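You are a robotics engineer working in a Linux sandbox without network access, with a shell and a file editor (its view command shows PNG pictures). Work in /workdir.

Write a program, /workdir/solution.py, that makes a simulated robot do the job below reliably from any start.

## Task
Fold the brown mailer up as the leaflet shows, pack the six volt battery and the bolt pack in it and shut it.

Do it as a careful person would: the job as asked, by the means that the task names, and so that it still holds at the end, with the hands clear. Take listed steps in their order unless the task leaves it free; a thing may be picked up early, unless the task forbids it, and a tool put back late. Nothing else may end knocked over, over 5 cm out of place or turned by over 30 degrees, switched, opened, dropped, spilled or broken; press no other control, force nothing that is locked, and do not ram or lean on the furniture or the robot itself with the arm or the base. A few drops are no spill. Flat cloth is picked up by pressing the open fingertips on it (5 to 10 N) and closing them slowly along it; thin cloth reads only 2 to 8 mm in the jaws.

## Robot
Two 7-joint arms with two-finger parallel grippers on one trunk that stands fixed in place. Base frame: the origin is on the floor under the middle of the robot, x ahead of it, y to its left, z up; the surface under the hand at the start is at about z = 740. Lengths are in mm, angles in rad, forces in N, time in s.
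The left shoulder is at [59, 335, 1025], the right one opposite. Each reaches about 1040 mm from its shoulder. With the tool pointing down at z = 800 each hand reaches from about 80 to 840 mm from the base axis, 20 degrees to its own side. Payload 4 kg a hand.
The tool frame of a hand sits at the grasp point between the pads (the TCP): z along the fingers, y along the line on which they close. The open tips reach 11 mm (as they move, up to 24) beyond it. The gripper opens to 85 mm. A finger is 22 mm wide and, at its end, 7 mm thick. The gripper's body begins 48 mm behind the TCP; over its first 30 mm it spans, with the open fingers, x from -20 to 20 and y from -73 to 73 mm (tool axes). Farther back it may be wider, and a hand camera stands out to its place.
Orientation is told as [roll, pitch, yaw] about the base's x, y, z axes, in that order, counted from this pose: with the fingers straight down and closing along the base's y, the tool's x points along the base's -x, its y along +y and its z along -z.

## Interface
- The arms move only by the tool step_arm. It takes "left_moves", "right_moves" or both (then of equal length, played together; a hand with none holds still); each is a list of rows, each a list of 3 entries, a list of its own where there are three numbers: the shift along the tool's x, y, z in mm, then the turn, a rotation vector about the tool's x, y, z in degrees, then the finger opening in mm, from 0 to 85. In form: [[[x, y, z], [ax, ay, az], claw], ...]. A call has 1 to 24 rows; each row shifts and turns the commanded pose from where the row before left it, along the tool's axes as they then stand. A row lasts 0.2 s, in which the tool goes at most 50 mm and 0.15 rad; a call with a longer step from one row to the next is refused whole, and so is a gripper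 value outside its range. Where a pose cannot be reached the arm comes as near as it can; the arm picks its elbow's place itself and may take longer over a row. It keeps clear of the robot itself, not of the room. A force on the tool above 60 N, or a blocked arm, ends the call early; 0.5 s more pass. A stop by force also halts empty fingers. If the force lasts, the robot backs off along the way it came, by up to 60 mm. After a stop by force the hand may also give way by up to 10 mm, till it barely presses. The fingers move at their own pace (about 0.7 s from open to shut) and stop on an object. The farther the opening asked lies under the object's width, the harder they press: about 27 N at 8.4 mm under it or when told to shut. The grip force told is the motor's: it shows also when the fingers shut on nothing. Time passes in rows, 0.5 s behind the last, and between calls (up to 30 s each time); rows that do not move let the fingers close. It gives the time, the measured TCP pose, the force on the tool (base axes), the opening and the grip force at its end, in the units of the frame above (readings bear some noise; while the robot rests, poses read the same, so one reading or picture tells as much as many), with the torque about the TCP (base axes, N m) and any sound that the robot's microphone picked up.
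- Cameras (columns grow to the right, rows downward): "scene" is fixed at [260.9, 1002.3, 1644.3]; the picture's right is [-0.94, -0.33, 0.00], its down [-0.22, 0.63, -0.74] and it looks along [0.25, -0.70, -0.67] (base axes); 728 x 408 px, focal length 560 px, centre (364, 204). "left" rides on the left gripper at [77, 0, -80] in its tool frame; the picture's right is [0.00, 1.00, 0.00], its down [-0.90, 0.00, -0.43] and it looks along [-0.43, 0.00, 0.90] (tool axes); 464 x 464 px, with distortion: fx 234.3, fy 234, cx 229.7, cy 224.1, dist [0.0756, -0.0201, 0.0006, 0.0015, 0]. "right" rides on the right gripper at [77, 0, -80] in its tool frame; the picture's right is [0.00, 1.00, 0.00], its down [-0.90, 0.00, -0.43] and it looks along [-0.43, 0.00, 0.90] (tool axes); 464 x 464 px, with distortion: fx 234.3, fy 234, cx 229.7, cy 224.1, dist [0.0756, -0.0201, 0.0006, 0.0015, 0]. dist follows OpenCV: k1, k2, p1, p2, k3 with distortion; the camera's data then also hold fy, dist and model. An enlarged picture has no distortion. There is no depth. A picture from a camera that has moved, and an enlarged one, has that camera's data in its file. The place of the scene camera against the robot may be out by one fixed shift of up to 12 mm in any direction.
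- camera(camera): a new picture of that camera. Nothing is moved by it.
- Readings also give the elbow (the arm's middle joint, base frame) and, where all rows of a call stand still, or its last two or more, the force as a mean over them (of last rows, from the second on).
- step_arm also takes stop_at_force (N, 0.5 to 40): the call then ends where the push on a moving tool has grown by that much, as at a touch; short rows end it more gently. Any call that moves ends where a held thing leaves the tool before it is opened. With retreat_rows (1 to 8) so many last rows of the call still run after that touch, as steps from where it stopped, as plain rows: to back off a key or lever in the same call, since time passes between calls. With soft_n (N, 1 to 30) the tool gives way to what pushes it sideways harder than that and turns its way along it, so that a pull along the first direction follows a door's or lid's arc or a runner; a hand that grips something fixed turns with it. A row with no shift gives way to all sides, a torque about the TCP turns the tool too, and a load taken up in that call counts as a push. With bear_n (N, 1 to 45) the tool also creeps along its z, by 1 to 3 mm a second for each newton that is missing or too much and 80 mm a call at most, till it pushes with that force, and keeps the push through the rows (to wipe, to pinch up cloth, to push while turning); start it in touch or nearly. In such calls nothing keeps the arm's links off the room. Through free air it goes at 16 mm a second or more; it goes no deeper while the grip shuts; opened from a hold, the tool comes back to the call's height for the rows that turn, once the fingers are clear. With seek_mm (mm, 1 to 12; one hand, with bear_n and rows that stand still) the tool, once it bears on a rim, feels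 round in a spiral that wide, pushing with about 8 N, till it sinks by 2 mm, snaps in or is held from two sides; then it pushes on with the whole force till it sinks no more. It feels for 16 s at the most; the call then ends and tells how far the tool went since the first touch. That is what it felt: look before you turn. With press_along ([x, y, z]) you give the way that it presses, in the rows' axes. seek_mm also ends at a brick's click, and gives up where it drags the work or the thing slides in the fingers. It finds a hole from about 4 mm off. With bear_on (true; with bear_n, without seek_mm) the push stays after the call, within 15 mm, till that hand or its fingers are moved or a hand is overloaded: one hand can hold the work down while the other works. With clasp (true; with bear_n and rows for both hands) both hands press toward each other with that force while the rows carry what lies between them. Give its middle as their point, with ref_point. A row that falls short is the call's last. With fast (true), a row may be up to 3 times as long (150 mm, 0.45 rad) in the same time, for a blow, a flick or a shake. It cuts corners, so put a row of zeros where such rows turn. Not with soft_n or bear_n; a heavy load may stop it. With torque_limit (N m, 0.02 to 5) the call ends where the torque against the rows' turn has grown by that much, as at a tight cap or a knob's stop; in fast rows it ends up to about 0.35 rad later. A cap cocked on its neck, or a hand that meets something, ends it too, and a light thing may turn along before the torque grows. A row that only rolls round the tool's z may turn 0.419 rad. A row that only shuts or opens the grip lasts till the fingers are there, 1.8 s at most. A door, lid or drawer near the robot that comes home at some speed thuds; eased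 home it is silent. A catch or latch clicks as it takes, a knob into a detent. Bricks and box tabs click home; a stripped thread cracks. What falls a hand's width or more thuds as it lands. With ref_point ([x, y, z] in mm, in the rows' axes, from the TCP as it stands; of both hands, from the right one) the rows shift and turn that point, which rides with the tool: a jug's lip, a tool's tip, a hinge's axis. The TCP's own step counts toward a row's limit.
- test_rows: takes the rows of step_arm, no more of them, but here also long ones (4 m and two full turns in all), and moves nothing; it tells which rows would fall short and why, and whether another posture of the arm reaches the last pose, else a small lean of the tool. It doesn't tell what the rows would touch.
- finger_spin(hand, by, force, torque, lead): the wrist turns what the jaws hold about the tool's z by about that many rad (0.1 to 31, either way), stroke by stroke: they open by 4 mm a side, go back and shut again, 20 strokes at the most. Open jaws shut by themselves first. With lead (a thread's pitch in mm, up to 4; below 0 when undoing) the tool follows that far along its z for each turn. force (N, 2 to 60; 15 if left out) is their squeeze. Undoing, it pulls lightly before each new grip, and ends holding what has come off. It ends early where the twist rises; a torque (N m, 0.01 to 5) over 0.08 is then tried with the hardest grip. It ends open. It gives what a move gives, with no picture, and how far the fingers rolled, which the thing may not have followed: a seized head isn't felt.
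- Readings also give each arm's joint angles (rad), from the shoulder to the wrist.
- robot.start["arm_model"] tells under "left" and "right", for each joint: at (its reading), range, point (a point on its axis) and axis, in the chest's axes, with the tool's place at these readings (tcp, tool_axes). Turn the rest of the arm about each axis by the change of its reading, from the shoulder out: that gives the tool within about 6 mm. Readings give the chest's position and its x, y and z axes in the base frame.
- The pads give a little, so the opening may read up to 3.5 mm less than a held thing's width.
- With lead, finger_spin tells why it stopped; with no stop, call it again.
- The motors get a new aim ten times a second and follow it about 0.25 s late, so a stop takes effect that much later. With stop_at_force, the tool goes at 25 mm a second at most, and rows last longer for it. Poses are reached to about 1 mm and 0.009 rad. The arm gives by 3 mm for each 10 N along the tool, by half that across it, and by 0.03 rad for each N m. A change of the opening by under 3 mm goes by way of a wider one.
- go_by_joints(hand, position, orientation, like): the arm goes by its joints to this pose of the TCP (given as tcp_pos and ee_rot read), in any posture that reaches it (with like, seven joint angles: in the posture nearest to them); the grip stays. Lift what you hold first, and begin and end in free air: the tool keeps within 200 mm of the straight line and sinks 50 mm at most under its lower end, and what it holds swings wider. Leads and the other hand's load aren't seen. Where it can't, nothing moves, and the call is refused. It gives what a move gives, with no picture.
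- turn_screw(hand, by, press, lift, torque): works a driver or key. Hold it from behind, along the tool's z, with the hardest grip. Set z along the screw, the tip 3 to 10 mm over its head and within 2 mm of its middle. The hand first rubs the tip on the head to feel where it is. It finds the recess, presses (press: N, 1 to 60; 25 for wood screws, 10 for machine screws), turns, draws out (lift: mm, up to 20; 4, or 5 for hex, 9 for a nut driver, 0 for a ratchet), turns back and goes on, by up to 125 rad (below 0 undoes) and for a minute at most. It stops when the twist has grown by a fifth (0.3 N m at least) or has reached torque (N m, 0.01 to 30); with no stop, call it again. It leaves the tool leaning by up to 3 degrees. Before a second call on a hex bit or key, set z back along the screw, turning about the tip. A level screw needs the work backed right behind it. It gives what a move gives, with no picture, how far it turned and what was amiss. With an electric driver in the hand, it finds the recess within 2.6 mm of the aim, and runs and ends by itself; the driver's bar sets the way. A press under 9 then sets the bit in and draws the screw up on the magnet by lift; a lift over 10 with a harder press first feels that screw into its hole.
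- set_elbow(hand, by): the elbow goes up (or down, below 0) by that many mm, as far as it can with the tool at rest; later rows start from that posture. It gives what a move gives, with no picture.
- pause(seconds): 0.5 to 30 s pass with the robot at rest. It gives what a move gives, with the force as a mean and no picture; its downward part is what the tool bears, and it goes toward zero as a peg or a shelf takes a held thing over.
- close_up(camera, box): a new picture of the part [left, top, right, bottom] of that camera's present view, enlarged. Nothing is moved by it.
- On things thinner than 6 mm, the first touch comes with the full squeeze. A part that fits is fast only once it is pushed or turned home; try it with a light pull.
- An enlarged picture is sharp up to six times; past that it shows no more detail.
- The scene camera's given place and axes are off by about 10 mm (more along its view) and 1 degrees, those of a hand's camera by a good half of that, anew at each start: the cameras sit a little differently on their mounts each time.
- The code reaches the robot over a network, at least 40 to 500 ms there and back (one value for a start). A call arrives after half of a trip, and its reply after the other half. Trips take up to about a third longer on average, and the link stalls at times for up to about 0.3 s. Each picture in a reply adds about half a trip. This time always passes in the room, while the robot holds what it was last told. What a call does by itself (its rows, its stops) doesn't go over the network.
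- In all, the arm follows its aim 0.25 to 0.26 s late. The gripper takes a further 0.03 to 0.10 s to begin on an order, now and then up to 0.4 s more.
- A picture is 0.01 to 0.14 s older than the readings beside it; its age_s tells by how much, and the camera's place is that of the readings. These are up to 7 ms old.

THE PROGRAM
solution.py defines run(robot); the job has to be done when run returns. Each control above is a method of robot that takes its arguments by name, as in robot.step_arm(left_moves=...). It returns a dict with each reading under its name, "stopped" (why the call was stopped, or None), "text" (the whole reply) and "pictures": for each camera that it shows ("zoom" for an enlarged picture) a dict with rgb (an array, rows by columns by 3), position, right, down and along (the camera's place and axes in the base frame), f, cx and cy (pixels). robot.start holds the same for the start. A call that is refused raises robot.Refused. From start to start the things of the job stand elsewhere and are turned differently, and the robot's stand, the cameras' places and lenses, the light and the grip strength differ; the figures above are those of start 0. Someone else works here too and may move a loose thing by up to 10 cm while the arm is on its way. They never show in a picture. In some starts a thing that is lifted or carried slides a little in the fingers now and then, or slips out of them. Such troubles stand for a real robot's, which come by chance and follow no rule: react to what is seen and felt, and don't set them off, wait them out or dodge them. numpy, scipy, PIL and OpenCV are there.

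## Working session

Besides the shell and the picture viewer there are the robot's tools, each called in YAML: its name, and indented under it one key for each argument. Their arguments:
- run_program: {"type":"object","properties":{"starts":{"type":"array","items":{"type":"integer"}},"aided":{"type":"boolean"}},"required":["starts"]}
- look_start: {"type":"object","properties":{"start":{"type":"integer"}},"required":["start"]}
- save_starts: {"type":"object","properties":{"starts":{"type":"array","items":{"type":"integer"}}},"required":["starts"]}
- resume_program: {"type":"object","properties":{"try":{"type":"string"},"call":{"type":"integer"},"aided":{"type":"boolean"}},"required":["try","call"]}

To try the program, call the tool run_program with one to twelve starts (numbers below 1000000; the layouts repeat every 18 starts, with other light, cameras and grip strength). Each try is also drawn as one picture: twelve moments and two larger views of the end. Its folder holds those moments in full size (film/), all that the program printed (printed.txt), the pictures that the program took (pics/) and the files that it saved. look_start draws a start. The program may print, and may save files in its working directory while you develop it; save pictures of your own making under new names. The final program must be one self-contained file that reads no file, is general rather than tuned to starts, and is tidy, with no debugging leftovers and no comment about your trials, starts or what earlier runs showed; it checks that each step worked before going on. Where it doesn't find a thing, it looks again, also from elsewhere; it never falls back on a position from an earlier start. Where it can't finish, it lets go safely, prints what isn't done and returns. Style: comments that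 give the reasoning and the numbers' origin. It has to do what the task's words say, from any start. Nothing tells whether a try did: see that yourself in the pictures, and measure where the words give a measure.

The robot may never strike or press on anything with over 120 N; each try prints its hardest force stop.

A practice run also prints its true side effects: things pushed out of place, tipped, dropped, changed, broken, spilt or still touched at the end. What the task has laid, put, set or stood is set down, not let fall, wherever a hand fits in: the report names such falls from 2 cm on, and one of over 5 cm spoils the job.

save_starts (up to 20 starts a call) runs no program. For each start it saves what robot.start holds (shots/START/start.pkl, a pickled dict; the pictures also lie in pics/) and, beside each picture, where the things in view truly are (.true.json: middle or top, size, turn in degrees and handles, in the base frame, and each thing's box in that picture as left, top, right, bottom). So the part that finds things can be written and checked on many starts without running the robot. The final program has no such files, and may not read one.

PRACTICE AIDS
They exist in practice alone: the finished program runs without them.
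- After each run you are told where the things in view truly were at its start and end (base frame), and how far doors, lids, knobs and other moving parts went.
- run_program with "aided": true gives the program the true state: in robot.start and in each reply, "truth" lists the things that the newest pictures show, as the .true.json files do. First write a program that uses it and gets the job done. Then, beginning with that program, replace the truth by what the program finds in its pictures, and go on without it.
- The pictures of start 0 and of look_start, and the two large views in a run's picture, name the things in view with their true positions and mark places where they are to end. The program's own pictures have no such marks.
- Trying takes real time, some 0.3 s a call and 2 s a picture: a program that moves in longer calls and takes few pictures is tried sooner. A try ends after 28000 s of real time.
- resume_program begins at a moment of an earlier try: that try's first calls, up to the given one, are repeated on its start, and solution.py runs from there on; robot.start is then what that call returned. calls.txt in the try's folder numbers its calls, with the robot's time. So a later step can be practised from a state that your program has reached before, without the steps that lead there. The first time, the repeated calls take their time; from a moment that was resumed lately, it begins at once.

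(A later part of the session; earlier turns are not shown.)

```bash
cd /workdir; cat src/a_geo.py src/b_arms.py
```

```text
from itertools import product

import cv2
import numpy as np
from scipy.optimize import least_squares
from scipy.spatial import cKDTree
from scipy.spatial.transform import Rotation

# ----------------------------------------------------------------------------
# Geometry. Lengths are in mm, angles in degrees. A pose is (point, axes, opening).
# ----------------------------------------------------------------------------

TABLE = 740.0
X, Y, Z = np.eye(3)
DOWN = np.diag([-1.0, 1.0, -1.0])       # tool axes at roll = pitch = yaw = 0
LEFT, RIGHT = -1, 1                     # a hand is named by the sign of its side
NAME = {LEFT: "left", RIGHT: "right"}


class Failed(Exception):
    """A step did not work."""


def vec(*a):
    return np.array(a, float)


def unit(v):
    return np.asarray(v, float) / np.linalg.norm(v)


def rot(axis, deg):
    return Rotation.from_rotvec(unit(axis) * np.radians(deg)).as_matrix()


def sin(deg):
    return np.sin(np.radians(deg))


def cos(deg):
    return np.cos(np.radians(deg))


def wrap(deg, period=360):
    return (deg + period / 2) % period - period / 2


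def axes(along, camera):
    """Tool axes with the fingers pointing along one way and the camera toward another."""
    z = unit(along)
    x = unit(camera - z * (camera @ z))
    return np.column_stack([x, np.cross(z, x), z])


def reach(opening):
    """How far the tips stand beyond the TCP: 24 shut, 11 open, on the arc of a 57.5 link."""
    return np.sqrt(57.5 ** 2 - (opening / 2 - 5.5) ** 2) - 33.2


def tip_at(point, R, opening=0):
    """The pose that puts the middle between the fingertips at a point."""
    return np.asarray(point, float) - R[:, 2] * reach(opening), R, opening


def corner_on(point, normal, R):
    """The pose whose shut tip (22 by 15) touches a plane at a point, pushing along normal."""
    lead = 11 * abs(R[:, 0] @ normal) + 7.5 * abs(R[:, 1] @ normal)
    return tip_at(point - normal * lead, R)


def touching(point, normal, R):
    """As corner_on, but with the tip's leading corner itself on the point."""
    return tip_at(point - R[:, :2] @ (vec(11, 7.5) * np.sign(normal @ R[:, :2])), R)


def shifted(pose, by, opening=None):
    return pose[0] + by, pose[1], pose[2] if opening is None else opening


def backed(pose, by, opening=None):
    """The pose drawn back along its own fingers."""
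    return shifted(pose, -by * pose[1][:, 2], opening)


def turned(pose, centre, axis, deg):
    Q = rot(axis, deg)
    return centre + Q @ (pose[0] - centre), Q @ pose[1], pose[2]


class Frame:
    """Where a thing lies on the table: x, y and its turn."""

    def __init__(self, x, y, yaw):
        self.xyt = vec(x, y, yaw)
        self.origin, self.yaw, self.R = vec(x, y, TABLE), yaw, rot(Z, yaw)

    def point(self, p):
        return self.origin + np.asarray(p, float) @ self.R.T

    def local(self, p):
        return (p - self.origin) @ self.R

    def pose(self, pose, side=1):
        """A pose of this frame in the base frame; side -1 mirrors it in x first."""
        mirror = vec(side, 1, 1)
        R = mirror[:, None] * pose[1] * vec(1, side, 1)
        return self.point(mirror * pose[0]), self.R @ R, pose[2]


# ----------------------------------------------------------------------------
# The arms
# ----------------------------------------------------------------------------

class Arms:
    """Plays paths of base-frame poses as rows of step_arm and keeps the readings."""

    def __init__(self, robot):
        self.robot, self.reply, self.clicks = robot, robot.start, 0
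        self.carrying = None                # the hand that has an item, if any
        self.aim = {h: self.measured(h) for h in NAME}

    def read(self, hand, what):
        return np.array(self.reply[f"{NAME[hand]}_{what}"], float)

    def measured(self, hand):
        R = Rotation.from_euler("xyz", self.read(hand, "ee_rot")).as_matrix() @ DOWN
        return self.read(hand, "tcp_pos"), R, float(np.clip(self.gap(hand), 0, 85))

    def gap(self, hand):
        return float(self.read(hand, "finger_gap"))

    def force(self, hand):
        steady = f"{NAME[hand]}_mean force" in self.reply
        return self.read(hand, "mean force" if steady else "ft_force")

    def tip(self, hand):
        p, R, gap = self.measured(hand)
        return p + R[:, 2] * reach(gap)

    def settle(self, hand):
        """Counts the next rows from where the hand really is."""
        self.aim[hand] = self.measured(hand)[:2] + (self.aim[hand][2],)

    def hear(self, reply):
        self.reply = reply
        for line in reply["text"].splitlines():
            if line.startswith("heard"):
                self.clicks += line.count("click")
        return reply

    def pause(self, seconds):
        self.hear(self.robot.pause(seconds=seconds))

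    @staticmethod
    def between(a, b, n):
        turn = Rotation.from_matrix(a[1].T @ b[1]).as_rotvec()
        return [(a[0] + (b[0] - a[0]) * t, a[1] @ Rotation.from_rotvec(turn * t).as_matrix(), b[2])
                for t in np.arange(1, n + 1) / n]

    @staticmethod
    def row_count(a, b, step):
        # A row may go 50 mm and 8.6 degrees.
        turn = np.degrees(Rotation.from_matrix(a[1].T @ b[1]).magnitude())
        return int(max(1, np.ceil(np.linalg.norm(b[0] - a[0]) / step), np.ceil(turn / 8)))

    def move(self, ways, step=45, still=0, **options):
        """Takes each hand through its list of poses, leg by leg together.

        Returns whether a touch ended it, where stop_at_force asks for that."""
        paths = {h: [self.aim[h]] for h in ways}
        for leg in range(max(map(len, ways.values()))):
            goals = {h: way[min(leg, len(way) - 1)] for h, way in ways.items()}
            n = max(self.row_count(paths[h][-1], goals[h], step) for h in ways)
            for h in ways:
                paths[h] += self.between(paths[h][-1], goals[h], n)
        paths = {h: path[1:] + path[-1:] * still for h, path in paths.items()}
        for first in range(0, max(map(len, paths.values())), 24):
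            rows = {f"{NAME[h]}_moves": [self.row(h, pose) for pose in path[first:first + 24]]
                    for h, path in paths.items()}
            why = self.hear(self.robot.step_arm(**rows, **options))["stopped"]
            # The arm gives by 3 mm for 10 N, so more than 16 is not for a load.
            short = "bear_n" not in options and any(self.row_count(self.aim[h], self.measured(h), 16) > 1 for h in ways)
            if not why and not short:
                continue
            for h in ways:
                self.settle(h)
            if why and "held thing left" in why and not self.carrying:
                # Card sliding off a fingertip also ends a call this way, so the path goes on.
                row = first + int(why.split()[3]) - 1
                return self.move({h: path[row:] for h, path in paths.items()}, step, **options)
            if why and "stop_at_force" in options:
                return True
            raise Failed(why or "a pose was out of reach")
        for h in ways:
            # Bearing leaves the robot's aim deeper than the hand; unloaded, the two agree.
            if np.linalg.norm(self.force(h)) < 2.5 and not options:
                self.settle(h)
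        return False

    def row(self, hand, pose):
        p, R, _ = self.aim[hand]
        self.aim[hand] = pose
        turn = Rotation.from_matrix(R.T @ pose[1]).as_rotvec(degrees=True)
        return [((pose[0] - p) @ R).tolist(), turn.tolist(), float(pose[2])]

    def go(self, hand, *way, **options):
        return self.move({hand: list(way)}, **options)

    def grip(self, hand, opening):
        self.go(hand, shifted(self.aim[hand], 0, opening))
        return self.gap(hand)

    def bear(self, hand, newtons, rows=4, stay=True):
        """Presses straight down; with stay, the push is kept while the other hand works."""
        down = (-Z @ self.aim[hand][1]).tolist()
        self.go(hand, self.aim[hand], still=rows, bear_n=newtons, bear_on=stay, press_along=down)
        self.settle(hand)

    def swing(self, hand, pose):
        """A way to a pose that turns the wrist round the side where it has room.

        Pointing down, the left hand turns from -35 to 325 degrees and the right one
        the opposite way, so the lean and the turn are blended separately."""
        def split(R):
            axis = np.cross(-Z, R[:, 2])
            size = np.linalg.norm(axis)
            lean = axis * np.arctan2(size, -R[2, 2]) / max(size, 1e-9)
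            flat = Rotation.from_rotvec(-lean).as_matrix() @ R @ DOWN
            yaw = -hand * np.degrees(np.arctan2(flat[1, 0], flat[0, 0]))
            return np.append(lean, -hand * np.radians((yaw + 35) % 360 - 35))

        p = self.aim[hand][0]
        a, b = split(self.aim[hand][1]), split(pose[1])
        n = int(np.linalg.norm(b - a) / np.radians(23)) + 1
        way = []
        for t in np.arange(1, n + 1) / n:
            c = a + (b - a) * t
            R = Rotation.from_rotvec(c[:3]).as_matrix() @ rot(Z, np.degrees(c[3])) @ DOWN
            way.append((p + (pose[0] - p) * t, R, pose[2]))
        return way

    def travel(self, poses):
        """Goes through free air to a pose for each hand named."""
        return self.move({h: self.swing(h, pose) for h, pose in poses.items()})

    def repose(self, hand, pose):
        """Goes to a pose with the elbow out and the wrist wound as swing expects it."""
        turn = Rotation.from_matrix(pose[1] @ DOWN).as_euler("xyz")
        self.hear(self.robot.go_by_joints(hand=NAME[hand], position=pose[0].tolist(), orientation=turn.tolist(),
                                          like=[-0.4, 0.45, -0.9, 1.45, 0.4, 1.45, 2.6]))
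        self.settle(hand)
```

```bash
cd /workdir; cat src/d_poses.py
```

```text
# ----------------------------------------------------------------------------
# Poses of a hand in the mailer's frame, written for its right end (x > 0).
# ----------------------------------------------------------------------------

UPRIGHT = axes(-Z, -Y)                  # closes along the box, camera toward the front wall
ACROSS = axes(-Z, X)                    # closes across the box, camera outward
FROM_SIDE = rot(Y, 55) @ UPRIGHT        # as flat as the knuckles allow over the table
PACK_LEAN = 8                           # keeps the gripper's body off the upright lid
FROM_FRONT = rot(X, 14) @ rot(Y, 22) @ UPRIGHT
# Places to look from: ahead of the mailer's middle, out to the side, up, and the lean toward it.
VIEWPOINTS = [(-40, 260, 240, 18), (-110, 190, 300, 10), (20, 320, 200, 35)]
LOW_VIEWPOINT = (0, 235, 100, 55)


def leaning(way, lean):
    """Fingers pointing down and along a level way, the camera on top."""
    return axes(way * sin(lean) - Z * cos(lean), way * cos(lean) + Z * sin(lean))


def behind_wall(crease, way, angle, radius, R):
    """Shut fingers on the outer face of a wall that has risen by an angle toward a way."""
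    along, normal = Z * sin(angle) - way * cos(angle), way * sin(angle) + Z * cos(angle)
    corners = [R[:, 0] * 11 * i + R[:, 1] * 7.5 * j for i in (-1, 1) for j in (-1, 1)]
    lead = max(corners, key=lambda corner: corner @ normal)
    if R[:, 2] @ normal > 0.95:         # lying flat, the outermost corner must stay on the wall
        out = max(corner @ along for corner in corners)
    else:
        out = lead @ along
    return tip_at(crease + along * (radius - out) - normal * (1.5 + lead @ normal), R)


def behind_flap(crease, turn, angle, radius, R):
    """Shut fingers on the outer face of a flap that swings inward about an upright crease."""
    along, normal = vec(cos(angle), -turn * sin(angle), 0), vec(-sin(angle), -turn * cos(angle), 0)
    return corner_on(crease + along * radius - normal * 1.5, normal, R)


def behind_inner_wall(angle, radius):
    """Shut fingers on the inner wall, tipped inward from the top of the raised side."""
    along, normal = vec(-sin(angle), 0, cos(angle)), vec(-cos(angle), 0, -sin(angle))
    return corner_on(vec(91, 0, 70) + along * radius - normal * 4, normal, rot(Y, 55 - angle / 4) @ UPRIGHT)


def astride_side(angle):
    """Open fingers with one tip on the outer wall and one on the tipped inner wall."""
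    slide = (angle - 60) / 10
    inner = vec(90, 0, 70) + vec(-sin(angle), 0, cos(angle)) * (40 + slide) + vec(cos(angle), 0, sin(angle)) * 4.5
    outer = vec(95.5, 0, 35 - slide)
    span = inner - outer
    R = rot(Y, np.degrees(np.arctan2(span[2], -span[0]))) @ UPRIGHT
    return tip_at((inner + outer) / 2, R, min(np.linalg.norm(span), 85))


def carried(item, point, lean=0):
    """An item held across the box with the tips at a point, the hand leaning to the front and inward."""
    return shifted(tip_at(point, rot(Y, -lean) @ rot(X, PACK_LEAN) @ UPRIGHT, item.size[1]), 0, 0)


def on_lid(lid, along, above=0.0):
    """A point of the lid; at 0 degrees it stands upright over the back wall."""
    return vec(0, 54, 69.5) + rot(X, lid) @ vec(0, above, along)


def on_tuck(lid, tuck, along, above=0.0):
    return on_lid(lid, 105) + rot(X, lid + tuck) @ vec(0, above, along)


def tuck_pinch(lid, tuck, opening=0):
    """The tuck flap held by its end, from the side."""
    return tip_at(on_tuck(lid, tuck, 35) + 58 * X, rot(X, lid + tuck) @ axes(-X, -Z), opening)


def behind_lid(lid):
    """Shut fingers on the lid's outer face, leaning out of the other hand's way."""
    return touching(on_lid(lid, 82, 1.5) + 42 * X, rot(X, min(lid, 85)) @ -Y, rot(Y, 30) @ UPRIGHT)


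def behind_tuck(lid, tuck, along):
    """Shut fingers on the tuck flap's outer face; so steep that one corner bears all the way."""
    return touching(on_tuck(lid, tuck, along, 1.5) + 18 * X, vec(0, 1, -1), FROM_FRONT)


# Inner corners of the blank that face each other, each with the way out of it: beside
# a front ear, and across from it beside the back ear or between wing and tuck flap.
NOTCH_PAIRS = [((vec(140.3 * s, -55.5, 0), vec(s, -1, 0)), other) for s in (-1, 1)
               for other in ((vec(-140.3 * s, 55.5, 0), vec(-s, 1, 0)), (vec(-78 * s, 221.8, 0), vec(-s, 0.7, 0)))]
# Angle of the flap, and how the hand leans outward and to the front there so that
# its knuckles clear the other panels. Back ears are pushed lower than front ears.
EAR_WAYS = {"back ear": (1, 20, [(-45, 55, -10), (-20, 55, -5), (0, 55, 0), (20, 55, 5), (40, 55, 10),
                                 (60, 50, 20), (80, 42, 27), (100, 32, 30), (120, 22, 30), (140, 12, 30),
                                 (155, 5, 30), (168, 5, 30)]),
            "front ear": (-1, 32, [(-45, 15, 10), (-20, 15, 10), (0, 15, 10), (30, 20, 5), (60, 20, 0),
                                   (90, 20, 0), (120, 15, -5), (140, 10, -8), (152, 5, -10), (162, 5, -10)])}
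# The same for a wing, and where its crease is: the lid gives way backward under the push.
WING_WAY = [(-30, 55, -8, 58), (-10, 55, -4, 54), (10, 55, 0, 50), (30, 55, 8, 48), (50, 52, 15, 48),
            (70, 46, 22, 50), (90, 38, 27, 53), (110, 28, 28, 56), (130, 18, 25, 60), (145, 10, 22, 62),
            (156, 5, 20, 62)]

# What a crease may be at when a look is to tell.
SIDE = ("outer", "top", "inner")
FLAP_ANGLES = range(-40, 131, 10)
LID_DOUBT = {"lid": (0, 20, 35, 50, 60, 70, 80, 90), "tuck": (0, 45, 60, 75, 90, 105)}


def side_doubt(hand):
    return {("outer", hand): range(0, 91, 15), ("top", hand): (0, 45, 90), ("inner", hand): (0, 30, 60, 90)}
```

```bash
cd /workdir; sed -n 1,350p src/e_job.py
```

```text
# ----------------------------------------------------------------------------
# The job. Each step begins and ends with free hands, skips what is done already
# and raises Failed if its result is not seen, felt or heard, so it can be repeated.
# ----------------------------------------------------------------------------

class Job(Arms):
    def __init__(self, robot):
        super().__init__(robot)
        # The mounting errors as the robot's description gives them, with room to spare.
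        self.cameras = {h: Camera(NAME[h], vec(8, 8, 8, 0.6, 0.6, 0.6)) for h in NAME}
        self.cameras["scene"] = Camera("scene", vec(12, 12, 15, 1.2, 1.2, 1.2))
        self.scene = View(self.cameras["scene"], robot.start["pictures"]["scene"])
        self.mailer = Mailer()
        self.items = {LEFT: Thing("battery", "green", (97, 49, 24)),
                      RIGHT: Thing("bolt pack", "yellow", (66, 40, 18))}
        self.cells = self.free = self.far_edge = None
        self.locked = set()

    def at(self, pose, side=1):
        return self.mailer.frame.pose(pose, side)

    def work(self, hand, *way, **options):
        """Takes a hand through poses at its own end of the mailer."""
        return self.go(hand, *[self.at(pose, hand) for pose in way], **options)

    def rise(self, hand, by, opening=None):
        self.go(hand, shifted(self.aim[hand], by * Z, opening))

    def press(self, hand, pose, newtons):
        """Comes down on the card at a pose that just touches it, and bears on it."""
        self.go(hand, shifted(pose, 25 * Z), shifted(pose, 2 * Z))
        self.bear(hand, newtons, rows=7)

    def pinch(self, hand, way, thickness):
        """Brings the open fingers round some card and shuts them on it."""
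        if self.work(hand, *way, stop_at_force=8):
            raise Failed("the fingers met something on their way")
        if not 0.45 * thickness < self.grip(hand, 0) < thickness + 4:
            raise Failed("the fingers missed the card")

    def let_go(self, hand):
        """Frees a hand and draws it back along its fingers, then up over the walls."""
        if self.carrying == hand:
            self.put_back(hand)
        self.settle(hand)
        if self.aim[hand][2] == 0 and self.gap(hand) > 1.2:
            self.grip(hand, min(85, self.gap(hand) + 32))
            self.settle(hand)
        if self.tip(hand)[2] < TABLE + 190 or np.linalg.norm((self.tip(hand) - self.mailer.frame.origin)[:2]) < 170:
            clear = backed(self.aim[hand], 90)
            self.go(hand, clear, shifted(clear, max(0, TABLE + 160 - clear[0][2]) * Z))

    # ---- looking ----

    def viewpoint(self, hand, ahead, out, up, lean):
        tip = self.mailer.frame.origin + vec(ahead, -hand * out, up)
        return tip_at(tip, rot(X, hand * lean) @ DOWN, 60)

    def watch(self, hand):
        self.travel({hand: self.viewpoint(hand, *VIEWPOINTS[0])})

    def hand_view(self, hand):
        name = NAME[hand]
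        return View(self.cameras[hand], self.robot.camera(camera=name)["pictures"][name])

    def scene_view(self, points, margin):
        pixels = self.scene.project(points)[0]
        box = np.clip([pixels.min(axis=0) - margin, pixels.max(axis=0) + margin], 0, self.scene.size)
        picture = self.robot.close_up(camera="scene", box=box.astype(int).ravel().tolist())["pictures"]["zoom"]
        return View(self.cameras["scene"], picture)

    def views(self, thing):
        corners = np.vstack(thing.solids(thing.state))
        return [self.hand_view(h) for h in NAME] + [self.scene_view(corners, 20)]

    def look(self, *doubts):
        """Updates the mailer from new pictures. A doubt maps creases to the angles they may have."""
        mailer, state, known = self.mailer, self.mailer.state, dict(self.mailer.state)
        spread = dict.fromkeys(PANELS, 3) | {crease: 12 for doubt in doubts for crease in doubt}
        spread |= {(name, h): 0.5 for name in SIDE for h in self.locked}
        spread |= {"x": 10, "y": 10, "yaw": 5, "base": 0.01}
        views = self.views(mailer)
        for moved in (False, True):
            if moved:
                near = np.arange(-130, 131, 8)
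                search(mailer, views, state["x"] + near, state["y"] + near, state["yaw"] + np.arange(-48, 49, 6))
            for doubt in doubts:
                # A flap that is hidden keeps its expected angle: each degree off costs 8 pixels.
                guesses = [{}] + [dict(zip(doubt, angles)) for angles in product(*doubt.values())]
                state.update(max(guesses, key=lambda guess: support(mailer, views, state | guess)
                                 - 8 * sum(abs(angle - state[crease]) for crease, angle in guess.items())))
            fit(mailer, views, spread)
            if misfit(mailer, views) < 0.02:
                return state
            state.update(known)
        raise Failed("the mailer does not look as expected")

    def all_doubts(self):
        doubts = [{"front": range(0, 120, 10)}, {"back": range(0, 120, 10)}, LID_DOUBT]
        for h in NAME:
            doubts.append({("wing", h): FLAP_ANGLES})
            if h not in self.locked:
                doubts += [side_doubt(h)] + [{(ear, h): FLAP_ANGLES} for ear in EAR_WAYS]
        return doubts

    def inspect(self, *doubts, first=VIEWPOINTS[0]):
        """Lets go and looks, if need be from other places too."""
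        for h in NAME:
            self.let_go(h)
        for place in (first, *VIEWPOINTS):
            self.travel({h: self.viewpoint(h, *place) for h in NAME})
            try:
                return self.look(*doubts)
            except Failed:
                doubts = self.all_doubts()
        raise Failed("the mailer was not found again")

    def survey(self):
        """Finds everything, and with the flat blank as a target the cameras' mounting errors.

        Pictures from opposite sides tell a camera's error from the blank's place."""
        blank, views = self.mailer, []
        for h in NAME:
            self.repose(h, (vec(450, -h * 260, 1120), DOWN))
        for x, y, z, yaw in ((470, 210, 1060, 180), (450, 240, 1090, 90), (450, 260, 1120, 0)):
            self.travel({h: (vec(x, -h * y, z), rot(Z, -h * yaw) @ DOWN, 85) for h in NAME})
            views += [self.hand_view(h) for h in NAME]
        views.append(self.scene_view(prism(rectangle(200, 800, -300, 300), TABLE, TABLE), 0))
        search(blank, views[-3:], range(250, 780, 16), range(-300, 301, 16), range(0, 360, 10))
        spread = {"x": 30, "y": 30, "yaw": 20}
        fit(blank, views, spread, gates=(24, 16, 12, 10))
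        fit(blank, views, spread, list(self.cameras.values()))
        if max(misfit(blank, [view], 0) for view in views[:-1]) > 0.04 or misfit(blank, views) > 0.02:
            raise Failed("the flat mailer was not found")
        for item in self.items.values():
            search(item, views[-3:], range(180, 800, 10), range(-600, 601, 10), range(0, 180, 30))
            fit(item, views[-3:], spread)
        self.map_table(views)

    def map_table(self, views):
        """Notes the free table and the foot of the leaflet's stand."""
        self.cells = np.moveaxis(np.mgrid[100:900:5, -640:640:5, TABLE:TABLE + 1][..., 0], 0, 2)
        free = np.any([view.sample(view.table | np.any(list(view.mask.values()), axis=0), self.cells)
                       for view in views], axis=0)
        # Closing takes out the dark rims and labels of the things themselves.
        self.free = cv2.morphologyEx(np.uint8(free), cv2.MORPH_CLOSE, np.ones((3, 3), np.uint8)) > 0
        for item in self.items.values():
            self.free |= np.linalg.norm(self.cells - item.frame.origin, axis=2) < 60
        x, middle = self.cells[:, 0, 0], self.free[:, abs(self.cells[0, :, 1]) < 300].mean(axis=1)
        near_edge = x[np.argmax(middle > 0.8)]
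        self.far_edge = x[np.argmax((middle < 0.85) & (x > near_edge + 300) | (x == x[-1]))]

    # ---- the two things to pack ----

    def grasp_pose(self, hand, lean):
        """Across the item's width, the tips 6 over the table and so clear of the flat card."""
        frame = self.items[hand].frame
        yaw = -hand * (-hand * frame.yaw % 180)
        return tip_at(frame.origin + 6 * Z, rot(Z, yaw) @ rot(Y, -lean) @ DOWN, self.items[hand].size[1])

    def find(self, hand):
        """Looks for the hand's item round its last place, then over the whole table."""
        item, near = self.items[hand], np.arange(-120, 121, 8)
        item.state.update(z=0, pitch=0)
        xs, ys = item.state["x"] + near, item.state["y"] + near
        views = [self.hand_view(hand)]
        for high in ((450, 300), (450, 120), None):
            search(item, views, xs, ys, range(0, 180, 20))
            unsure = fit(item, views, {"x": 20, "y": 20, "yaw": 20})
            if misfit(item, views) < 0.1 and max(unsure.values()) < 4:
                return
            if high:
                self.rise(hand, max(0, 1020 - self.aim[hand][0][2]))
                self.travel({hand: (vec(high[0], -hand * high[1], 1100), DOWN, 85)})
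                views = self.views(item)
                xs, ys = range(180, 800, 10), range(-600, 601, 10)
        raise Failed(f"the {item.name} was not found")

    def holds(self, hand):
        return abs(self.gap(hand) - self.items[hand].size[1]) < 7

    def pick(self, hand, lean):
        item = self.items[hand]
        for attempt in range(6):
            hover = backed(self.grasp_pose(hand, lean), 55, 85)
            self.travel({hand: shifted(hover, 70 * Z)})
            self.go(hand, hover)
            self.find(hand)
            grasp = self.grasp_pose(hand, lean)
            if np.linalg.norm(backed(grasp, 55)[0] - self.aim[hand][0]) > 15:
                continue
            self.travel({hand: backed(grasp, 38, item.size[1] + 28)})
            if not self.go(hand, backed(grasp, 0, item.size[1] + 28), stop_at_force=8):
                self.grip(hand, 0)
                if self.holds(hand):
                    self.carrying = hand
                    return
                self.grip(hand, 85)
            self.rise(hand, 60)
        raise Failed(f"the {item.name} could not be gripped")

    def set_down(self, hand):
        """Lowers the item, if it is still held, until it bears on something, and opens."""
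        item, tip = self.items[hand], self.tip(hand)
        if self.holds(hand):
            self.go(hand, shifted(self.aim[hand], (TABLE + 4 - tip[2]) * Z), stop_at_force=3)
        self.carrying = None
        self.grip(hand, item.size[1] + 12)
        item.state.update(x=tip[0], y=tip[1])

    def over_box(self, point):
        return self.locked and np.all(abs(self.mailer.frame.local(point)[:2]) < (170, 110))

    def put_back(self, hand):
        """Sets down what the hand carries, beside the box rather than on it."""
        if self.holds(hand) and self.over_box(self.tip(hand)):
            self.rise(hand, max(0, TABLE + 100 - self.tip(hand)[2]))
            self.work(hand, carried(self.items[hand], (240, -10, 100)), carried(self.items[hand], (240, -10, 25)))
        self.set_down(hand)

    def parking_place(self, hand):
        """The nearest free spot beyond the 251 that the blank sweeps as it turns."""
        room = cv2.distanceTransform(np.uint8(self.free), cv2.DIST_L2, 5) * 5
        spots = self.cells[(room > 75) & (-hand * self.cells[..., 1] > 420) & (self.cells[..., 0] < 620)]
        spots = spots[np.linalg.norm(spots - self.mailer.frame.point(44 * Y), axis=1) > 325]
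        if not len(spots):
            raise Failed(f"no room to put the {self.items[hand].name} aside")
        return spots[np.linalg.norm(spots - self.items[hand].frame.origin, axis=1).argmin()]

    def put_aside(self, hand):
        """Carries an item just over the card to where the folding doesn't reach."""
        item, spot = self.items[hand], self.parking_place(hand)
        if np.linalg.norm(spot - item.frame.origin) < 30:
            return
        self.pick(hand, 0)
        self.rise(hand, 10)
        self.travel({hand: shifted(tip_at(spot + 16 * Z, rot(Z, -hand * 20) @ DOWN, item.size[1]), 0, 0)})
        self.set_down(hand)
        self.rise(hand, 90, 85)
        self.find(hand)
        if np.linalg.norm(spot - item.frame.origin) > 30:
            raise Failed(f"the {item.name} is not where it was put")

    # ---- placing the mailer ----

    def lay(self, goal):
        """Brings the mailer to a frame, unless it is near enough."""
        for attempt in range(6):
            frame = self.mailer.frame
            if abs(wrap(goal.yaw - frame.yaw)) < 8 and np.linalg.norm(goal.origin - frame.origin) < 25:
                return
            if self.mailer.state["front"] > 60:
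                self.drag(goal)
            elif self.mailer.state["front"] < 8:
                self.slide(goal)
            else:
                return
            self.inspect()
        raise Failed("the mailer could not be turned")

    def lay_across(self):
        """With the front wall to the left, each hand meets one long wall from its own side."""
        self.lay(Frame(min(480, self.far_edge - 275), 44, 180))

    def lay_facing(self):
        """With the front wall to the robot, each hand has one end of the box."""
        self.lay(Frame(min(470, self.far_edge - 240), 0, -90))

    def slide(self, goal):
        """Slides the flat blank round toward a frame, as far as one stroke goes.

        Card slips under a fingertip as easily as on the table, so it is caged by two opposite
        notches. It turns about the middle of its enclosing circle, 44 behind that of the base."""
        frame = self.mailer.frame
        need, end = wrap(goal.yaw - frame.yaw), goal.point(44 * Y)
        shift = end - frame.point(44 * Y)
        # The line between the hands stays within 55 degrees of the shoulders'.
        strokes = []
        for pair in NOTCH_PAIRS:
            right, left = sorted(pair, key=lambda notch: frame.point(notch[0])[1])
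            line = frame.R @ (left[0] - right[0])
            slant = np.degrees(np.arctan2(-line[0], line[1]))
            if abs(slant) < 55:
                turn = np.clip(need, -55 - slant, 55 - slant)
                strokes.append((abs(turn) - abs(slant) / 100, turn, {LEFT: left, RIGHT: right}))
        _, turn, notches = max(strokes, key=lambda stroke: stroke[0])

        def tips(clear):
            return {h: frame.point(corner + clear * way) for h, (corner, way) in notches.items()}

        R = {h: rot(Z, -h * 20) @ DOWN for h in NAME}
        self.travel({h: tip_at(p + 90 * Z, R[h]) for h, p in tips(19).items()})
        self.move({h: [tip_at(p + 4 * Z, R[h])] for h, p in tips(19).items()})
        self.move({h: [self.aim[h]] for h in NAME}, still=8, bear_n=2.5)
        # A tip's corners reach 13.3 from its middle.
        ways = {}
        for h, p in tips(13).items():
            caged = vec(*p[:2], self.aim[h][0][2])
            arc = [end + rot(Z, a) @ (caged + shift - end) for a in np.linspace(0, turn, int(abs(turn) / 5) + 2)]
            ways[h] = [(point, R[h], 0) for point in [caged] + arc]
        self.move(ways, step=20, bear_n=2.5)
        for h in NAME:
            self.settle(h)
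        self.move({h: [shifted(self.aim[h], 200 * Z)] for h in NAME})
        place = end - rot(Z, frame.yaw + turn) @ (44 * Y)
        self.mailer.state.update(x=place[0], y=place[1], yaw=frame.yaw + turn)

    def drag(self, goal):
        """Takes the mailer to a frame by a wall, lifted just off the table."""
        self.hold(LEFT)
        frame, held = self.mailer.frame, self.aim[LEFT]
        turn, shift = wrap(goal.yaw - frame.yaw), goal.origin - frame.origin
        way = [shifted(turned(held, frame.origin, Z, turn * t), shift * t + Z) for t in np.linspace(0, 1, 14)]
        self.go(LEFT, *way, shifted(way[-1], -Z), step=25)
        self.mailer.state.update(zip(("x", "y", "yaw"), goal.xyt))

    def hold(self, hand, lean=0):
        """Pinches the hand's own side wall once that is locked, till then the front wall near it."""
        if hand in self.locked:
            pinch = backed(tip_at((90, -10, 38), rot(X, lean) @ UPRIGHT, 10), 0, 40)
            way, thickness = [backed(pinch, 90), backed(pinch, 50), pinch], 9.5
        else:
            spots = (85, -62, 150), (60, -62, 90), (55, -58, 36), (55, -54, 36)
            way, thickness = [tip_at(p, rot(Y, 20) @ ACROSS, 50) for p in spots], 3
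        self.travel({hand: self.at(way[0], hand)})
        self.look()
        self.work(hand, way[1])
        self.pinch(hand, way[2:], thickness)
        self.look()

    # ---- front and back wall ----

    def lift_front_edge(self, newtons):
        """Lifts the front wall by friction: a fingertip pushes on its 3 mm edge and rises on its arc."""
        beside = self.at(tip_at((20, -138, 3), leaning(Y, 0)))          # x = 20 is next to the thumb notch
        self.go(LEFT, shifted(beside, 27 * Z), beside)
        self.go(LEFT, shifted(beside, -8 * Z), step=4, stop_at_force=2)
        start, way = shifted(self.aim[LEFT], -0.6 * Z), self.mailer.frame.R @ Y
        path = [shifted(start, way * d) for d in (0, 3, 6, 6, 6, 6, 6, 6)]
        path += [shifted(start, way * (6 + 68 * (1 - cos(a))) + Z * 68 * sin(a)) for a in (2, *range(5, 51, 5))]
        self.go(LEFT, *path, bear_n=newtons, press_along=X.tolist())
        self.settle(LEFT)
        self.go(LEFT, *[shifted(self.aim[LEFT], 3 * Z - way * d) for d in (10, 45)])

    def fold_front(self):
        """Card springs back by some 60 degrees, so a wall is bent to 153 to rest upright."""
        state, pushes = self.mailer.state, [10, 10, 13, 13, 10, 16]
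        if state["front"] > 65:
```

```bash
cd /workdir; sed -n 350,690p src/e_job.py
```

```text
        if state["front"] > 65:
            return
        self.inspect()
        self.lay_across()
        holder = corner_on(vec(0, 30, 3), -Z, leaning(-Y, 30))
        self.travel({LEFT: self.at(tip_at((20, -170, 110), leaning(Y, 0))), RIGHT: self.at(shifted(holder, 110 * Z))})
        self.look()
        self.press(RIGHT, self.at(holder), 30)
        while state["front"] < 14:
            if not pushes:
                raise Failed("the front wall could not be lifted")
            self.lift_front_edge(pushes.pop(0))
            self.look({"front": range(0, 50, 4)})
        crease, R = vec(20, -54, 1.5), leaning(Y, 35)
        way = [(16, 85)] + [(angle, 57) for angle in (*range(16, 150, 8), 153)]
        self.go(LEFT, *[self.at(behind_wall(crease, Y, angle, radius, R)) for angle, radius in way])
        self.pause(6)
        self.go(LEFT, *[self.at(behind_wall(crease, Y, angle, 57, R)) for angle in range(140, 60, -10)])
        self.move({h: [shifted(self.aim[h], 90 * Z)] for h in NAME})
        state.update(front=85)
        if self.inspect({"front": range(0, 120, 5)})["front"] < 65:
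            raise Failed("the front wall does not stay up")

    def fold_back(self):
        """Tips the blank up by its front wall so that the other hand gets under the lid."""
        state, pinch, under = self.mailer.state, axes(-Z, -X), leaning(-Y, 85)
        if state["back"] > 70:
            return
        self.lay_across()
        self.travel({LEFT: self.at(tip_at((0, -57, 115), pinch, 45)), RIGHT: self.at(tip_at((-45, 320, 130), under))})
        self.look()
        self.move({LEFT: [self.at(tip_at((0, -57, 85), pinch, 45))], RIGHT: [self.at(tip_at((-45, 320, 70), under))]})
        self.pinch(LEFT, [tip_at((0, -55, 33), ACROSS, 45)], 3)
        held = self.mailer.frame.local(self.aim[LEFT][0]), pinch, 0

        def tipped(angle, lift):
            return self.at(shifted(turned(held, -55 * Y, X, angle), lift * Z))

        def fold(*way, **options):
            self.go(RIGHT, *[self.at(behind_wall(vec(-60, 54, 1.5), -Y, angle, radius, leaning(-Y, lean)))
                             for angle, radius, lean in way], **options)

        self.go(LEFT, *[tipped(a, 1.2 * a) for a in np.linspace(7.25, 58, 8)], still=2)
        if self.gap(LEFT) < 1.2:
            raise Failed("the blank slipped out of the fingers")
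        self.go(RIGHT, self.at(tip_at((-45, 200, 70), under)))
        self.go(LEFT, tipped(50, 20), tipped(35, 1))
        self.grip(LEFT, 45)
        # The far inner wall is the only flat card that the folding lid never sweeps.
        self.go(LEFT, backed(self.aim[LEFT], 60),
                *[self.at(tip_at(p, pinch, 72)) for p in ((-60, -90, 130), (-202, 0, 130), (-202, 0, 40))])
        self.press(LEFT, self.at(tip_at((-202, 0, 3), pinch, 72)), 35)
        fold((35, 165, 85), (50, 150, 85), (65, 120, 80), (80, 90, 75), (90, 57, 70), (105, 57, 65),
             (120, 57, 65), (135, 57, 65), step=25)
        # From here on the push itself keeps the base flat, so it can be seen how far it has slid.
        state.update(back=125, front=75)
        self.look({"back": range(80, 150, 5)})
        fold(*[(angle, 57, 65) for angle in (140, 147, 153, 158)])
        state.update(back=150)
        self.look({"back": range(120, 160, 5)})
        self.pause(25)
        fold(*[(angle, 57, 70) for angle in range(140, 69, -10)])
        self.go(RIGHT, shifted(self.aim[RIGHT], self.mailer.frame.R @ vec(0, 100, 30)))
        state.update(back=85)
        if self.inspect({"back": range(0, 120, 5)})["back"] < 70:
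            raise Failed("the back wall does not stay up")

    # ---- ears and sides ----

    def fold_ears(self, hand):
        state = self.mailer.state
        ears = [ear for ear in EAR_WAYS if state[ear, hand] < 60]
        if not ears:
            return
        self.lay_facing()
        self.hold(-hand)
        for ear in ears:
            turn, z, leans = EAR_WAYS[ear]
            way = [behind_flap(vec(90, 54 * turn, z), turn, angle, 35, rot(X, front) @ rot(Y, out) @ UPRIGHT)
                   for angle, out, front in leans]
            self.work(hand, backed(way[0], 110))
            self.work(hand, *way, step=20)
            self.pause(8)
            middle = vec(35, 0, way[-1][0][2] + 5)
            self.work(hand, (middle, way[-1][1], 0), (middle + vec(0, -20, 110), UPRIGHT, 0))
            state[ear, hand] = 92
        self.watch(hand)
        self.inspect(*[{(ear, hand): FLAP_ANGLES} for ear in ears])
        if min(state[ear, hand] for ear in ears) < 60:
            raise Failed("an ear does not stay in")

    def right_back_wall(self, hand):
        """Pushes the lid upright by its wing; folding the ears has tipped it back."""
        behind = 90 + 140 / np.tan(np.radians(self.mailer.state["back"]))
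        self.work(hand, *[tip_at(p, FROM_SIDE) for p in ((185, 0, 150), (185, behind, 140), (120, behind, 140))])
        self.work(hand, tip_at((120, 58, 140), FROM_SIDE), step=15)
        self.work(hand, *[tip_at(p, FROM_SIDE) for p in ((120, 80, 140), (200, 80, 140), (200, 0, 150))])

    def raise_side(self, hand):
        """The other hand tips the box until a finger fits under the side, which is then stood up."""
        frame, state, held, crease = self.mailer.frame, self.mailer.state, self.aim[-hand], vec(93.3, 0, 1.5)
        # Once the side is bent at its top, only the outer wall (68 long) gives a hold.
        radius = 120 if state["top", hand] + state["inner", hand] < 30 else 58
        self.work(hand, *[tip_at(p, FROM_SIDE) for p in ((215, 0, 170), (265, 0, 60), (255, 0, 14))])
        self.go(-hand, turned(held, frame.point(-94 * hand * X), frame.R @ Y, -11 * hand))
        self.work(hand, tip_at((92 + radius, 0, 14), FROM_SIDE))
        self.move({hand: [self.at(behind_wall(crease, -X, 22, radius, FROM_SIDE), hand)], -hand: [held]})
        self.bear(-hand, 12)
        state["outer", hand] = 20
        if self.look({("outer", hand): range(0, 40, 4)})["outer", hand] < 8:
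            raise Failed("the finger did not get under the side")
        self.work(hand, *[behind_wall(crease, -X, a, radius, FROM_SIDE) for a in (35, 50, 65, 80)],
                  *[behind_inner_wall(a, 50) for a in range(0, 111, 15)], step=20)
        self.work(hand, behind_inner_wall(75, 55), behind_inner_wall(45, 55), tip_at((170, 0, 120), FROM_SIDE))
        state.update({("outer", hand): 48, ("top", hand): 45, ("inner", hand): 5})

    def lock_side(self, hand):
        """Rolls the inner wall over the ears between open fingers and pushes its tabs into their slots."""
        self.work(hand, shifted(astride_side(60), 85 * X), still=2)
        if self.look(side_doubt(hand))["outer", hand] < 30:
            raise Failed("the side does not stand up")
        self.work(hand, astride_side(60), step=20)
        self.bear(-hand, 28)
        self.work(hand, *[astride_side(a) for a in range(75, 151, 15)], step=20)
        self.mailer.state.update({(name, hand): 90 for name in SIDE})
        for opening, z in ((26, 18), (22, 21), (18, 25), (14, 29), (10, 33), (5, 35), (0, 38)):
            self.work(hand, tip_at((95 - max(opening, 10) / 2, 0, z), UPRIGHT, opening))
        # The pinch sets the tabs over the slots, but slips before they click; that takes a push on the top.
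        self.work(hand, tip_at((90, 0, 20), UPRIGHT), step=6)
        self.grip(hand, 40)
        self.work(hand, tip_at((90, 0, 100), UPRIGHT, 40))
        self.work(hand, tip_at((89, 0, 90), UPRIGHT), tip_at((89, 0, 76), UPRIGHT))
        self.bear(hand, 20, rows=6, stay=False)

    def fold_side(self, hand):
        state = self.mailer.state
        self.fold_ears(hand)
        self.lay_facing()
        self.hold(-hand)
        if state["back"] < 85 and state["outer", hand] < 35:
            self.right_back_wall(hand)
        if state["outer", hand] < 35:
            self.raise_side(hand)
        self.lock_side(hand)
        self.inspect(side_doubt(hand))
        if not self.clicks or state["outer", hand] < 80:
            raise Failed("the tabs did not click home")
        self.clicks = 0
        self.locked.add(hand)
        state.update({(name, hand): 90 for name in SIDE})

    # ---- packing ----

    def slip(self, hand):
        """How far the held item sits toward the lid from the fingers' middle, and how it has tipped."""
        item, tip, frame = self.items[hand], self.tip(hand), self.mailer.frame
        item.state.update(x=tip[0], y=tip[1], z=tip[2] - TABLE - 6, yaw=frame.yaw + 90, pitch=0)
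        fit(item, [self.hand_view(hand)], {"x": 10, "y": 1, "z": 3, "pitch": 8}, gates=(30, 20, 14, 10, 7, 5, 4, 3))
        return frame.local(item.frame.origin)[1] - frame.local(tip)[1], item.state["pitch"]

    def lies_inside(self, hand):
        """Whether the item is seen on the box's floor, clear of the tuck flap and the wings."""
        self.travel({hand: self.at(tip_at((25, -22, 150), UPRIGHT, 85), hand)})
        views = [self.hand_view(hand)]
        self.watch(hand)
        self.look()
        item, frame = self.items[hand], self.mailer.frame
        item.state.update(z=3, pitch=0)
        search(item, views, frame.xyt[0] + np.arange(-32, 33, 4), frame.xyt[1] + np.arange(-64, 65, 4), range(0, 180, 15))
        fit(item, views, {"x": 10, "y": 10, "yaw": 10})
        corners = frame.local(item.solids(item.state)[0])
        return misfit(item, views) < 0.35 and corners[:, 1].min() > -49.5 and abs(corners[:, 0]).max() < 78

    def pack(self, hand):
        """Lays an item across the box, against the back wall so that the tuck flap has room.

        The hand leans away from the lid and from the near side wall."""
        item = self.items[hand]
        x, lean = {LEFT: (25, 5), RIGHT: (42, 14)}[hand]
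        if self.over_box(item.frame.origin) and self.lies_inside(hand):
            return
        self.lay_facing()
        self.pick(hand, PACK_LEAN)
        self.rise(hand, 12)
        self.travel({hand: self.at(carried(item, (215, 0, 18)), hand)})
        self.work(hand, carried(item, (200, -10, 100)))
        self.look()
        off, pitch = self.slip(hand)
        if abs(off) > 15 or abs(pitch) > 10:
            raise Failed(f"the {item.name} has slid in the fingers")
        y, z = 1 - off, 9 + sin(lean) * item.size[1] / 2
        self.work(hand, *[carried(item, p, lean) for p in ((x, y - 10, 100), (x, y, 88))])
        self.work(hand, *[carried(item, p, lean) for p in ((x, y, z + 12), (x, y + 4, z + 6), (x, y + 4, z - 4))],
                  stop_at_force=3)
        if self.tip(hand)[2] - TABLE > z + 10 or not self.holds(hand):
            raise Failed(f"the {item.name} did not reach the floor of the box")
        self.carrying = None
        self.grip(hand, item.size[1] + 8)
        self.settle(hand)
        self.go(hand, backed(self.aim[hand], 130))
        if not self.lies_inside(hand):
            raise Failed(f"the {item.name} does not lie well in the box")

    # ---- the lid ----

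    def fold_wing(self, hand):
        state = self.mailer.state
        if state["wing", hand] > 75:
            return
        way = [behind_flap(vec(82, y, 115), 1, angle, 38, rot(X, front) @ rot(Y, out) @ UPRIGHT)
               for angle, out, front, y in WING_WAY]
        self.lay_facing()
        self.hold(-hand, 30)
        self.bear(-hand, 20)
        self.work(hand, (vec(215, 0, 170), way[0][1], 0), backed(way[0], 70), way[0])
        self.work(hand, *way, step=20)
        self.pause(4)
        self.work(hand, (vec(25, 20, way[-1][0][2] + 5), way[-1][1], 0), (vec(20, -50, 220), UPRIGHT, 0))
        state["wing", hand] = 92
        self.watch(hand)
        if self.inspect({("wing", hand): FLAP_ANGLES})["wing", hand] < 75:
            raise Failed("the wing does not stay in")

    def lower_lid(self):
        """Bends the tuck flap by its end and lowers the lid with it onto the other hand's finger.

        The pinch ends at 96 degrees, where its inner finger meets the wing."""
        state = self.mailer.state
        lid, tuck = state["lid"], state["tuck"]
        if lid < 20:
            self.hold(LEFT, 30)
            self.bear(LEFT, 20)
        self.travel({RIGHT: self.at(shifted(tuck_pinch(lid, tuck, 40), 110 * X))})
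        self.look({"lid": np.arange(-10, 11, 5) + lid, "tuck": np.arange(-10, 11, 5) + tuck})
        lid, tuck = state["lid"], state["tuck"]
        self.work(RIGHT, shifted(tuck_pinch(lid, tuck, 40), 35 * X))
        self.pinch(RIGHT, [tuck_pinch(lid, tuck, 40)], 3)
        if lid > 20:
            # A lid that was down before gets its spring back by being opened wide.
            self.work(RIGHT, *[tuck_pinch(a, tuck) for a in np.linspace(lid, -15, 10)], tuck_pinch(0, tuck))
        self.work(RIGHT, *[tuck_pinch(0, a) for a in np.linspace(tuck, 96, 13)])
        self.let_go(LEFT)
        self.watch(LEFT)
        state.update(lid=0, tuck=92)
        self.look({"tuck": range(60, 110, 5)})
        self.work(RIGHT, *[tuck_pinch(a, 96) for a in np.linspace(0, 50, 8)])
        state.update(lid=50)
        self.look({"lid": range(30, 70, 5)})
        self.travel({LEFT: self.at(backed(behind_lid(50), 70), LEFT)})
        self.work(LEFT, behind_lid(50))
        self.grip(RIGHT, 14)
        self.go(RIGHT, backed(self.aim[RIGHT], 60), shifted(backed(self.aim[RIGHT], 130, 0), 60 * Z))

    def tuck_in(self):
        """Bends the flap on until its edge is inside the front wall, and lowers the lid behind it.

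        With a lid of 105 and a flap of 61 that takes 107 degrees; 113 leaves 6 mm to spare."""
        state = self.mailer.state
        self.travel({RIGHT: self.at(shifted(behind_tuck(50, 55, 50), vec(30, 0, 45)))})
        state.update(tuck=55)
        self.look({"tuck": range(30, 100, 5)}, {"lid": range(40, 65, 5)})
        self.work(RIGHT, *[behind_tuck(50, a, along) for a, along in ((55, 50), (75, 48), (95, 46), (113, 44))], step=10)
        state.update(tuck=112)
        self.look({"tuck": range(80, 125, 5)}, {"lid": range(40, 65, 5)})
        way = (50, 113, 44), (56, 113, 42), (61, 112, 37), (66, 110, 30)
        self.move({LEFT: [self.at(behind_lid(lid), LEFT) for lid, _, _ in way],
                   RIGHT: [self.at(behind_tuck(*angles)) for angles in way]}, step=6)
        self.go(RIGHT, shifted(self.aim[RIGHT], self.mailer.frame.R @ vec(0, -25, 5)), step=8)
        state.update(lid=66, tuck=103)
        self.look({"tuck": range(60, 125, 5)}, {"lid": range(50, 80, 5)})
        if not self.tucked():
            raise Failed("the tuck flap missed the box")

    def tucked(self):
        """Outside the box the flap springs out far, so its edge tells."""
        _, y, z = on_tuck(self.mailer.state["lid"], self.mailer.state["tuck"], 61)
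        return y > -68 and z < 68

    def shut(self):
        state = self.mailer.state
        if not self.tucked():
            self.lay_facing()
            self.lower_lid()
            self.tuck_in()
        else:
            self.travel({LEFT: self.at(backed(behind_lid(state["lid"]), 70), LEFT),
                         RIGHT: self.at(shifted(behind_tuck(66, 110, 30), vec(0, -25, 40)))})
        self.work(LEFT, *[behind_lid(a) for a in np.linspace(min(state["lid"], 90), 90, 6)], step=8)
        self.bear(LEFT, 10, rows=6)
        # On its way down the flap has pushed the front wall out a little.
        upright = touching(vec(18, -55, 60), vec(0, 1, -1), FROM_FRONT)
        self.work(RIGHT, shifted(upright, -18 * Y), upright, shifted(upright, -18 * Y), step=6)
        self.rise(LEFT, 6)
        state.update(lid=90, tuck=90)
        # Only from low down does a lid that stands ajar show over the side walls.
        if self.inspect(LID_DOUBT, first=LOW_VIEWPOINT)["lid"] < 86:
            raise Failed("the lid does not stay shut")

    def steps(self):
        return [("finding the things", self.survey),
                ("putting the battery aside", lambda: self.put_aside(LEFT)),
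                ("putting the bolt pack aside", lambda: self.put_aside(RIGHT)),
                ("folding the front wall", self.fold_front),
                ("folding the back wall", self.fold_back),
                ("folding the right ears", lambda: self.fold_ears(RIGHT)),
                ("folding the left ears", lambda: self.fold_ears(LEFT)),
                ("locking the left side", lambda: self.fold_side(LEFT)),
                ("locking the right side", lambda: self.fold_side(RIGHT)),
                ("packing the battery", lambda: self.pack(LEFT)),
                ("packing the bolt pack", lambda: self.pack(RIGHT)),
                ("folding the left wing", lambda: self.fold_wing(LEFT)),
                ("folding the right wing", lambda: self.fold_wing(RIGHT)),
                ("shutting the lid", self.shut)]

    def recover(self):
        """After a failed step: frees the hands and finds out how the mailer is now."""
        try:
            if self.free is not None:
                self.inspect(*self.all_doubts())
        except (Failed, self.robot.Refused) as why:
            print(f"while letting go: {why}")

    def complete(self, name, step):
        for attempt in range(5):
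            try:
                step()
                return True
            except (Failed, self.robot.Refused) as why:
                print(f"{name}: {why}")
                self.recover()
        return False


def run(robot):
    job = Job(robot)
    steps = job.steps()
    for done, (name, step) in enumerate(steps):
        if not job.complete(name, step):
            print("Not done: " + ", ".join(name for name, _ in steps[done:]) + ".")
            return
    print("The mailer is folded, packed and shut.")
```

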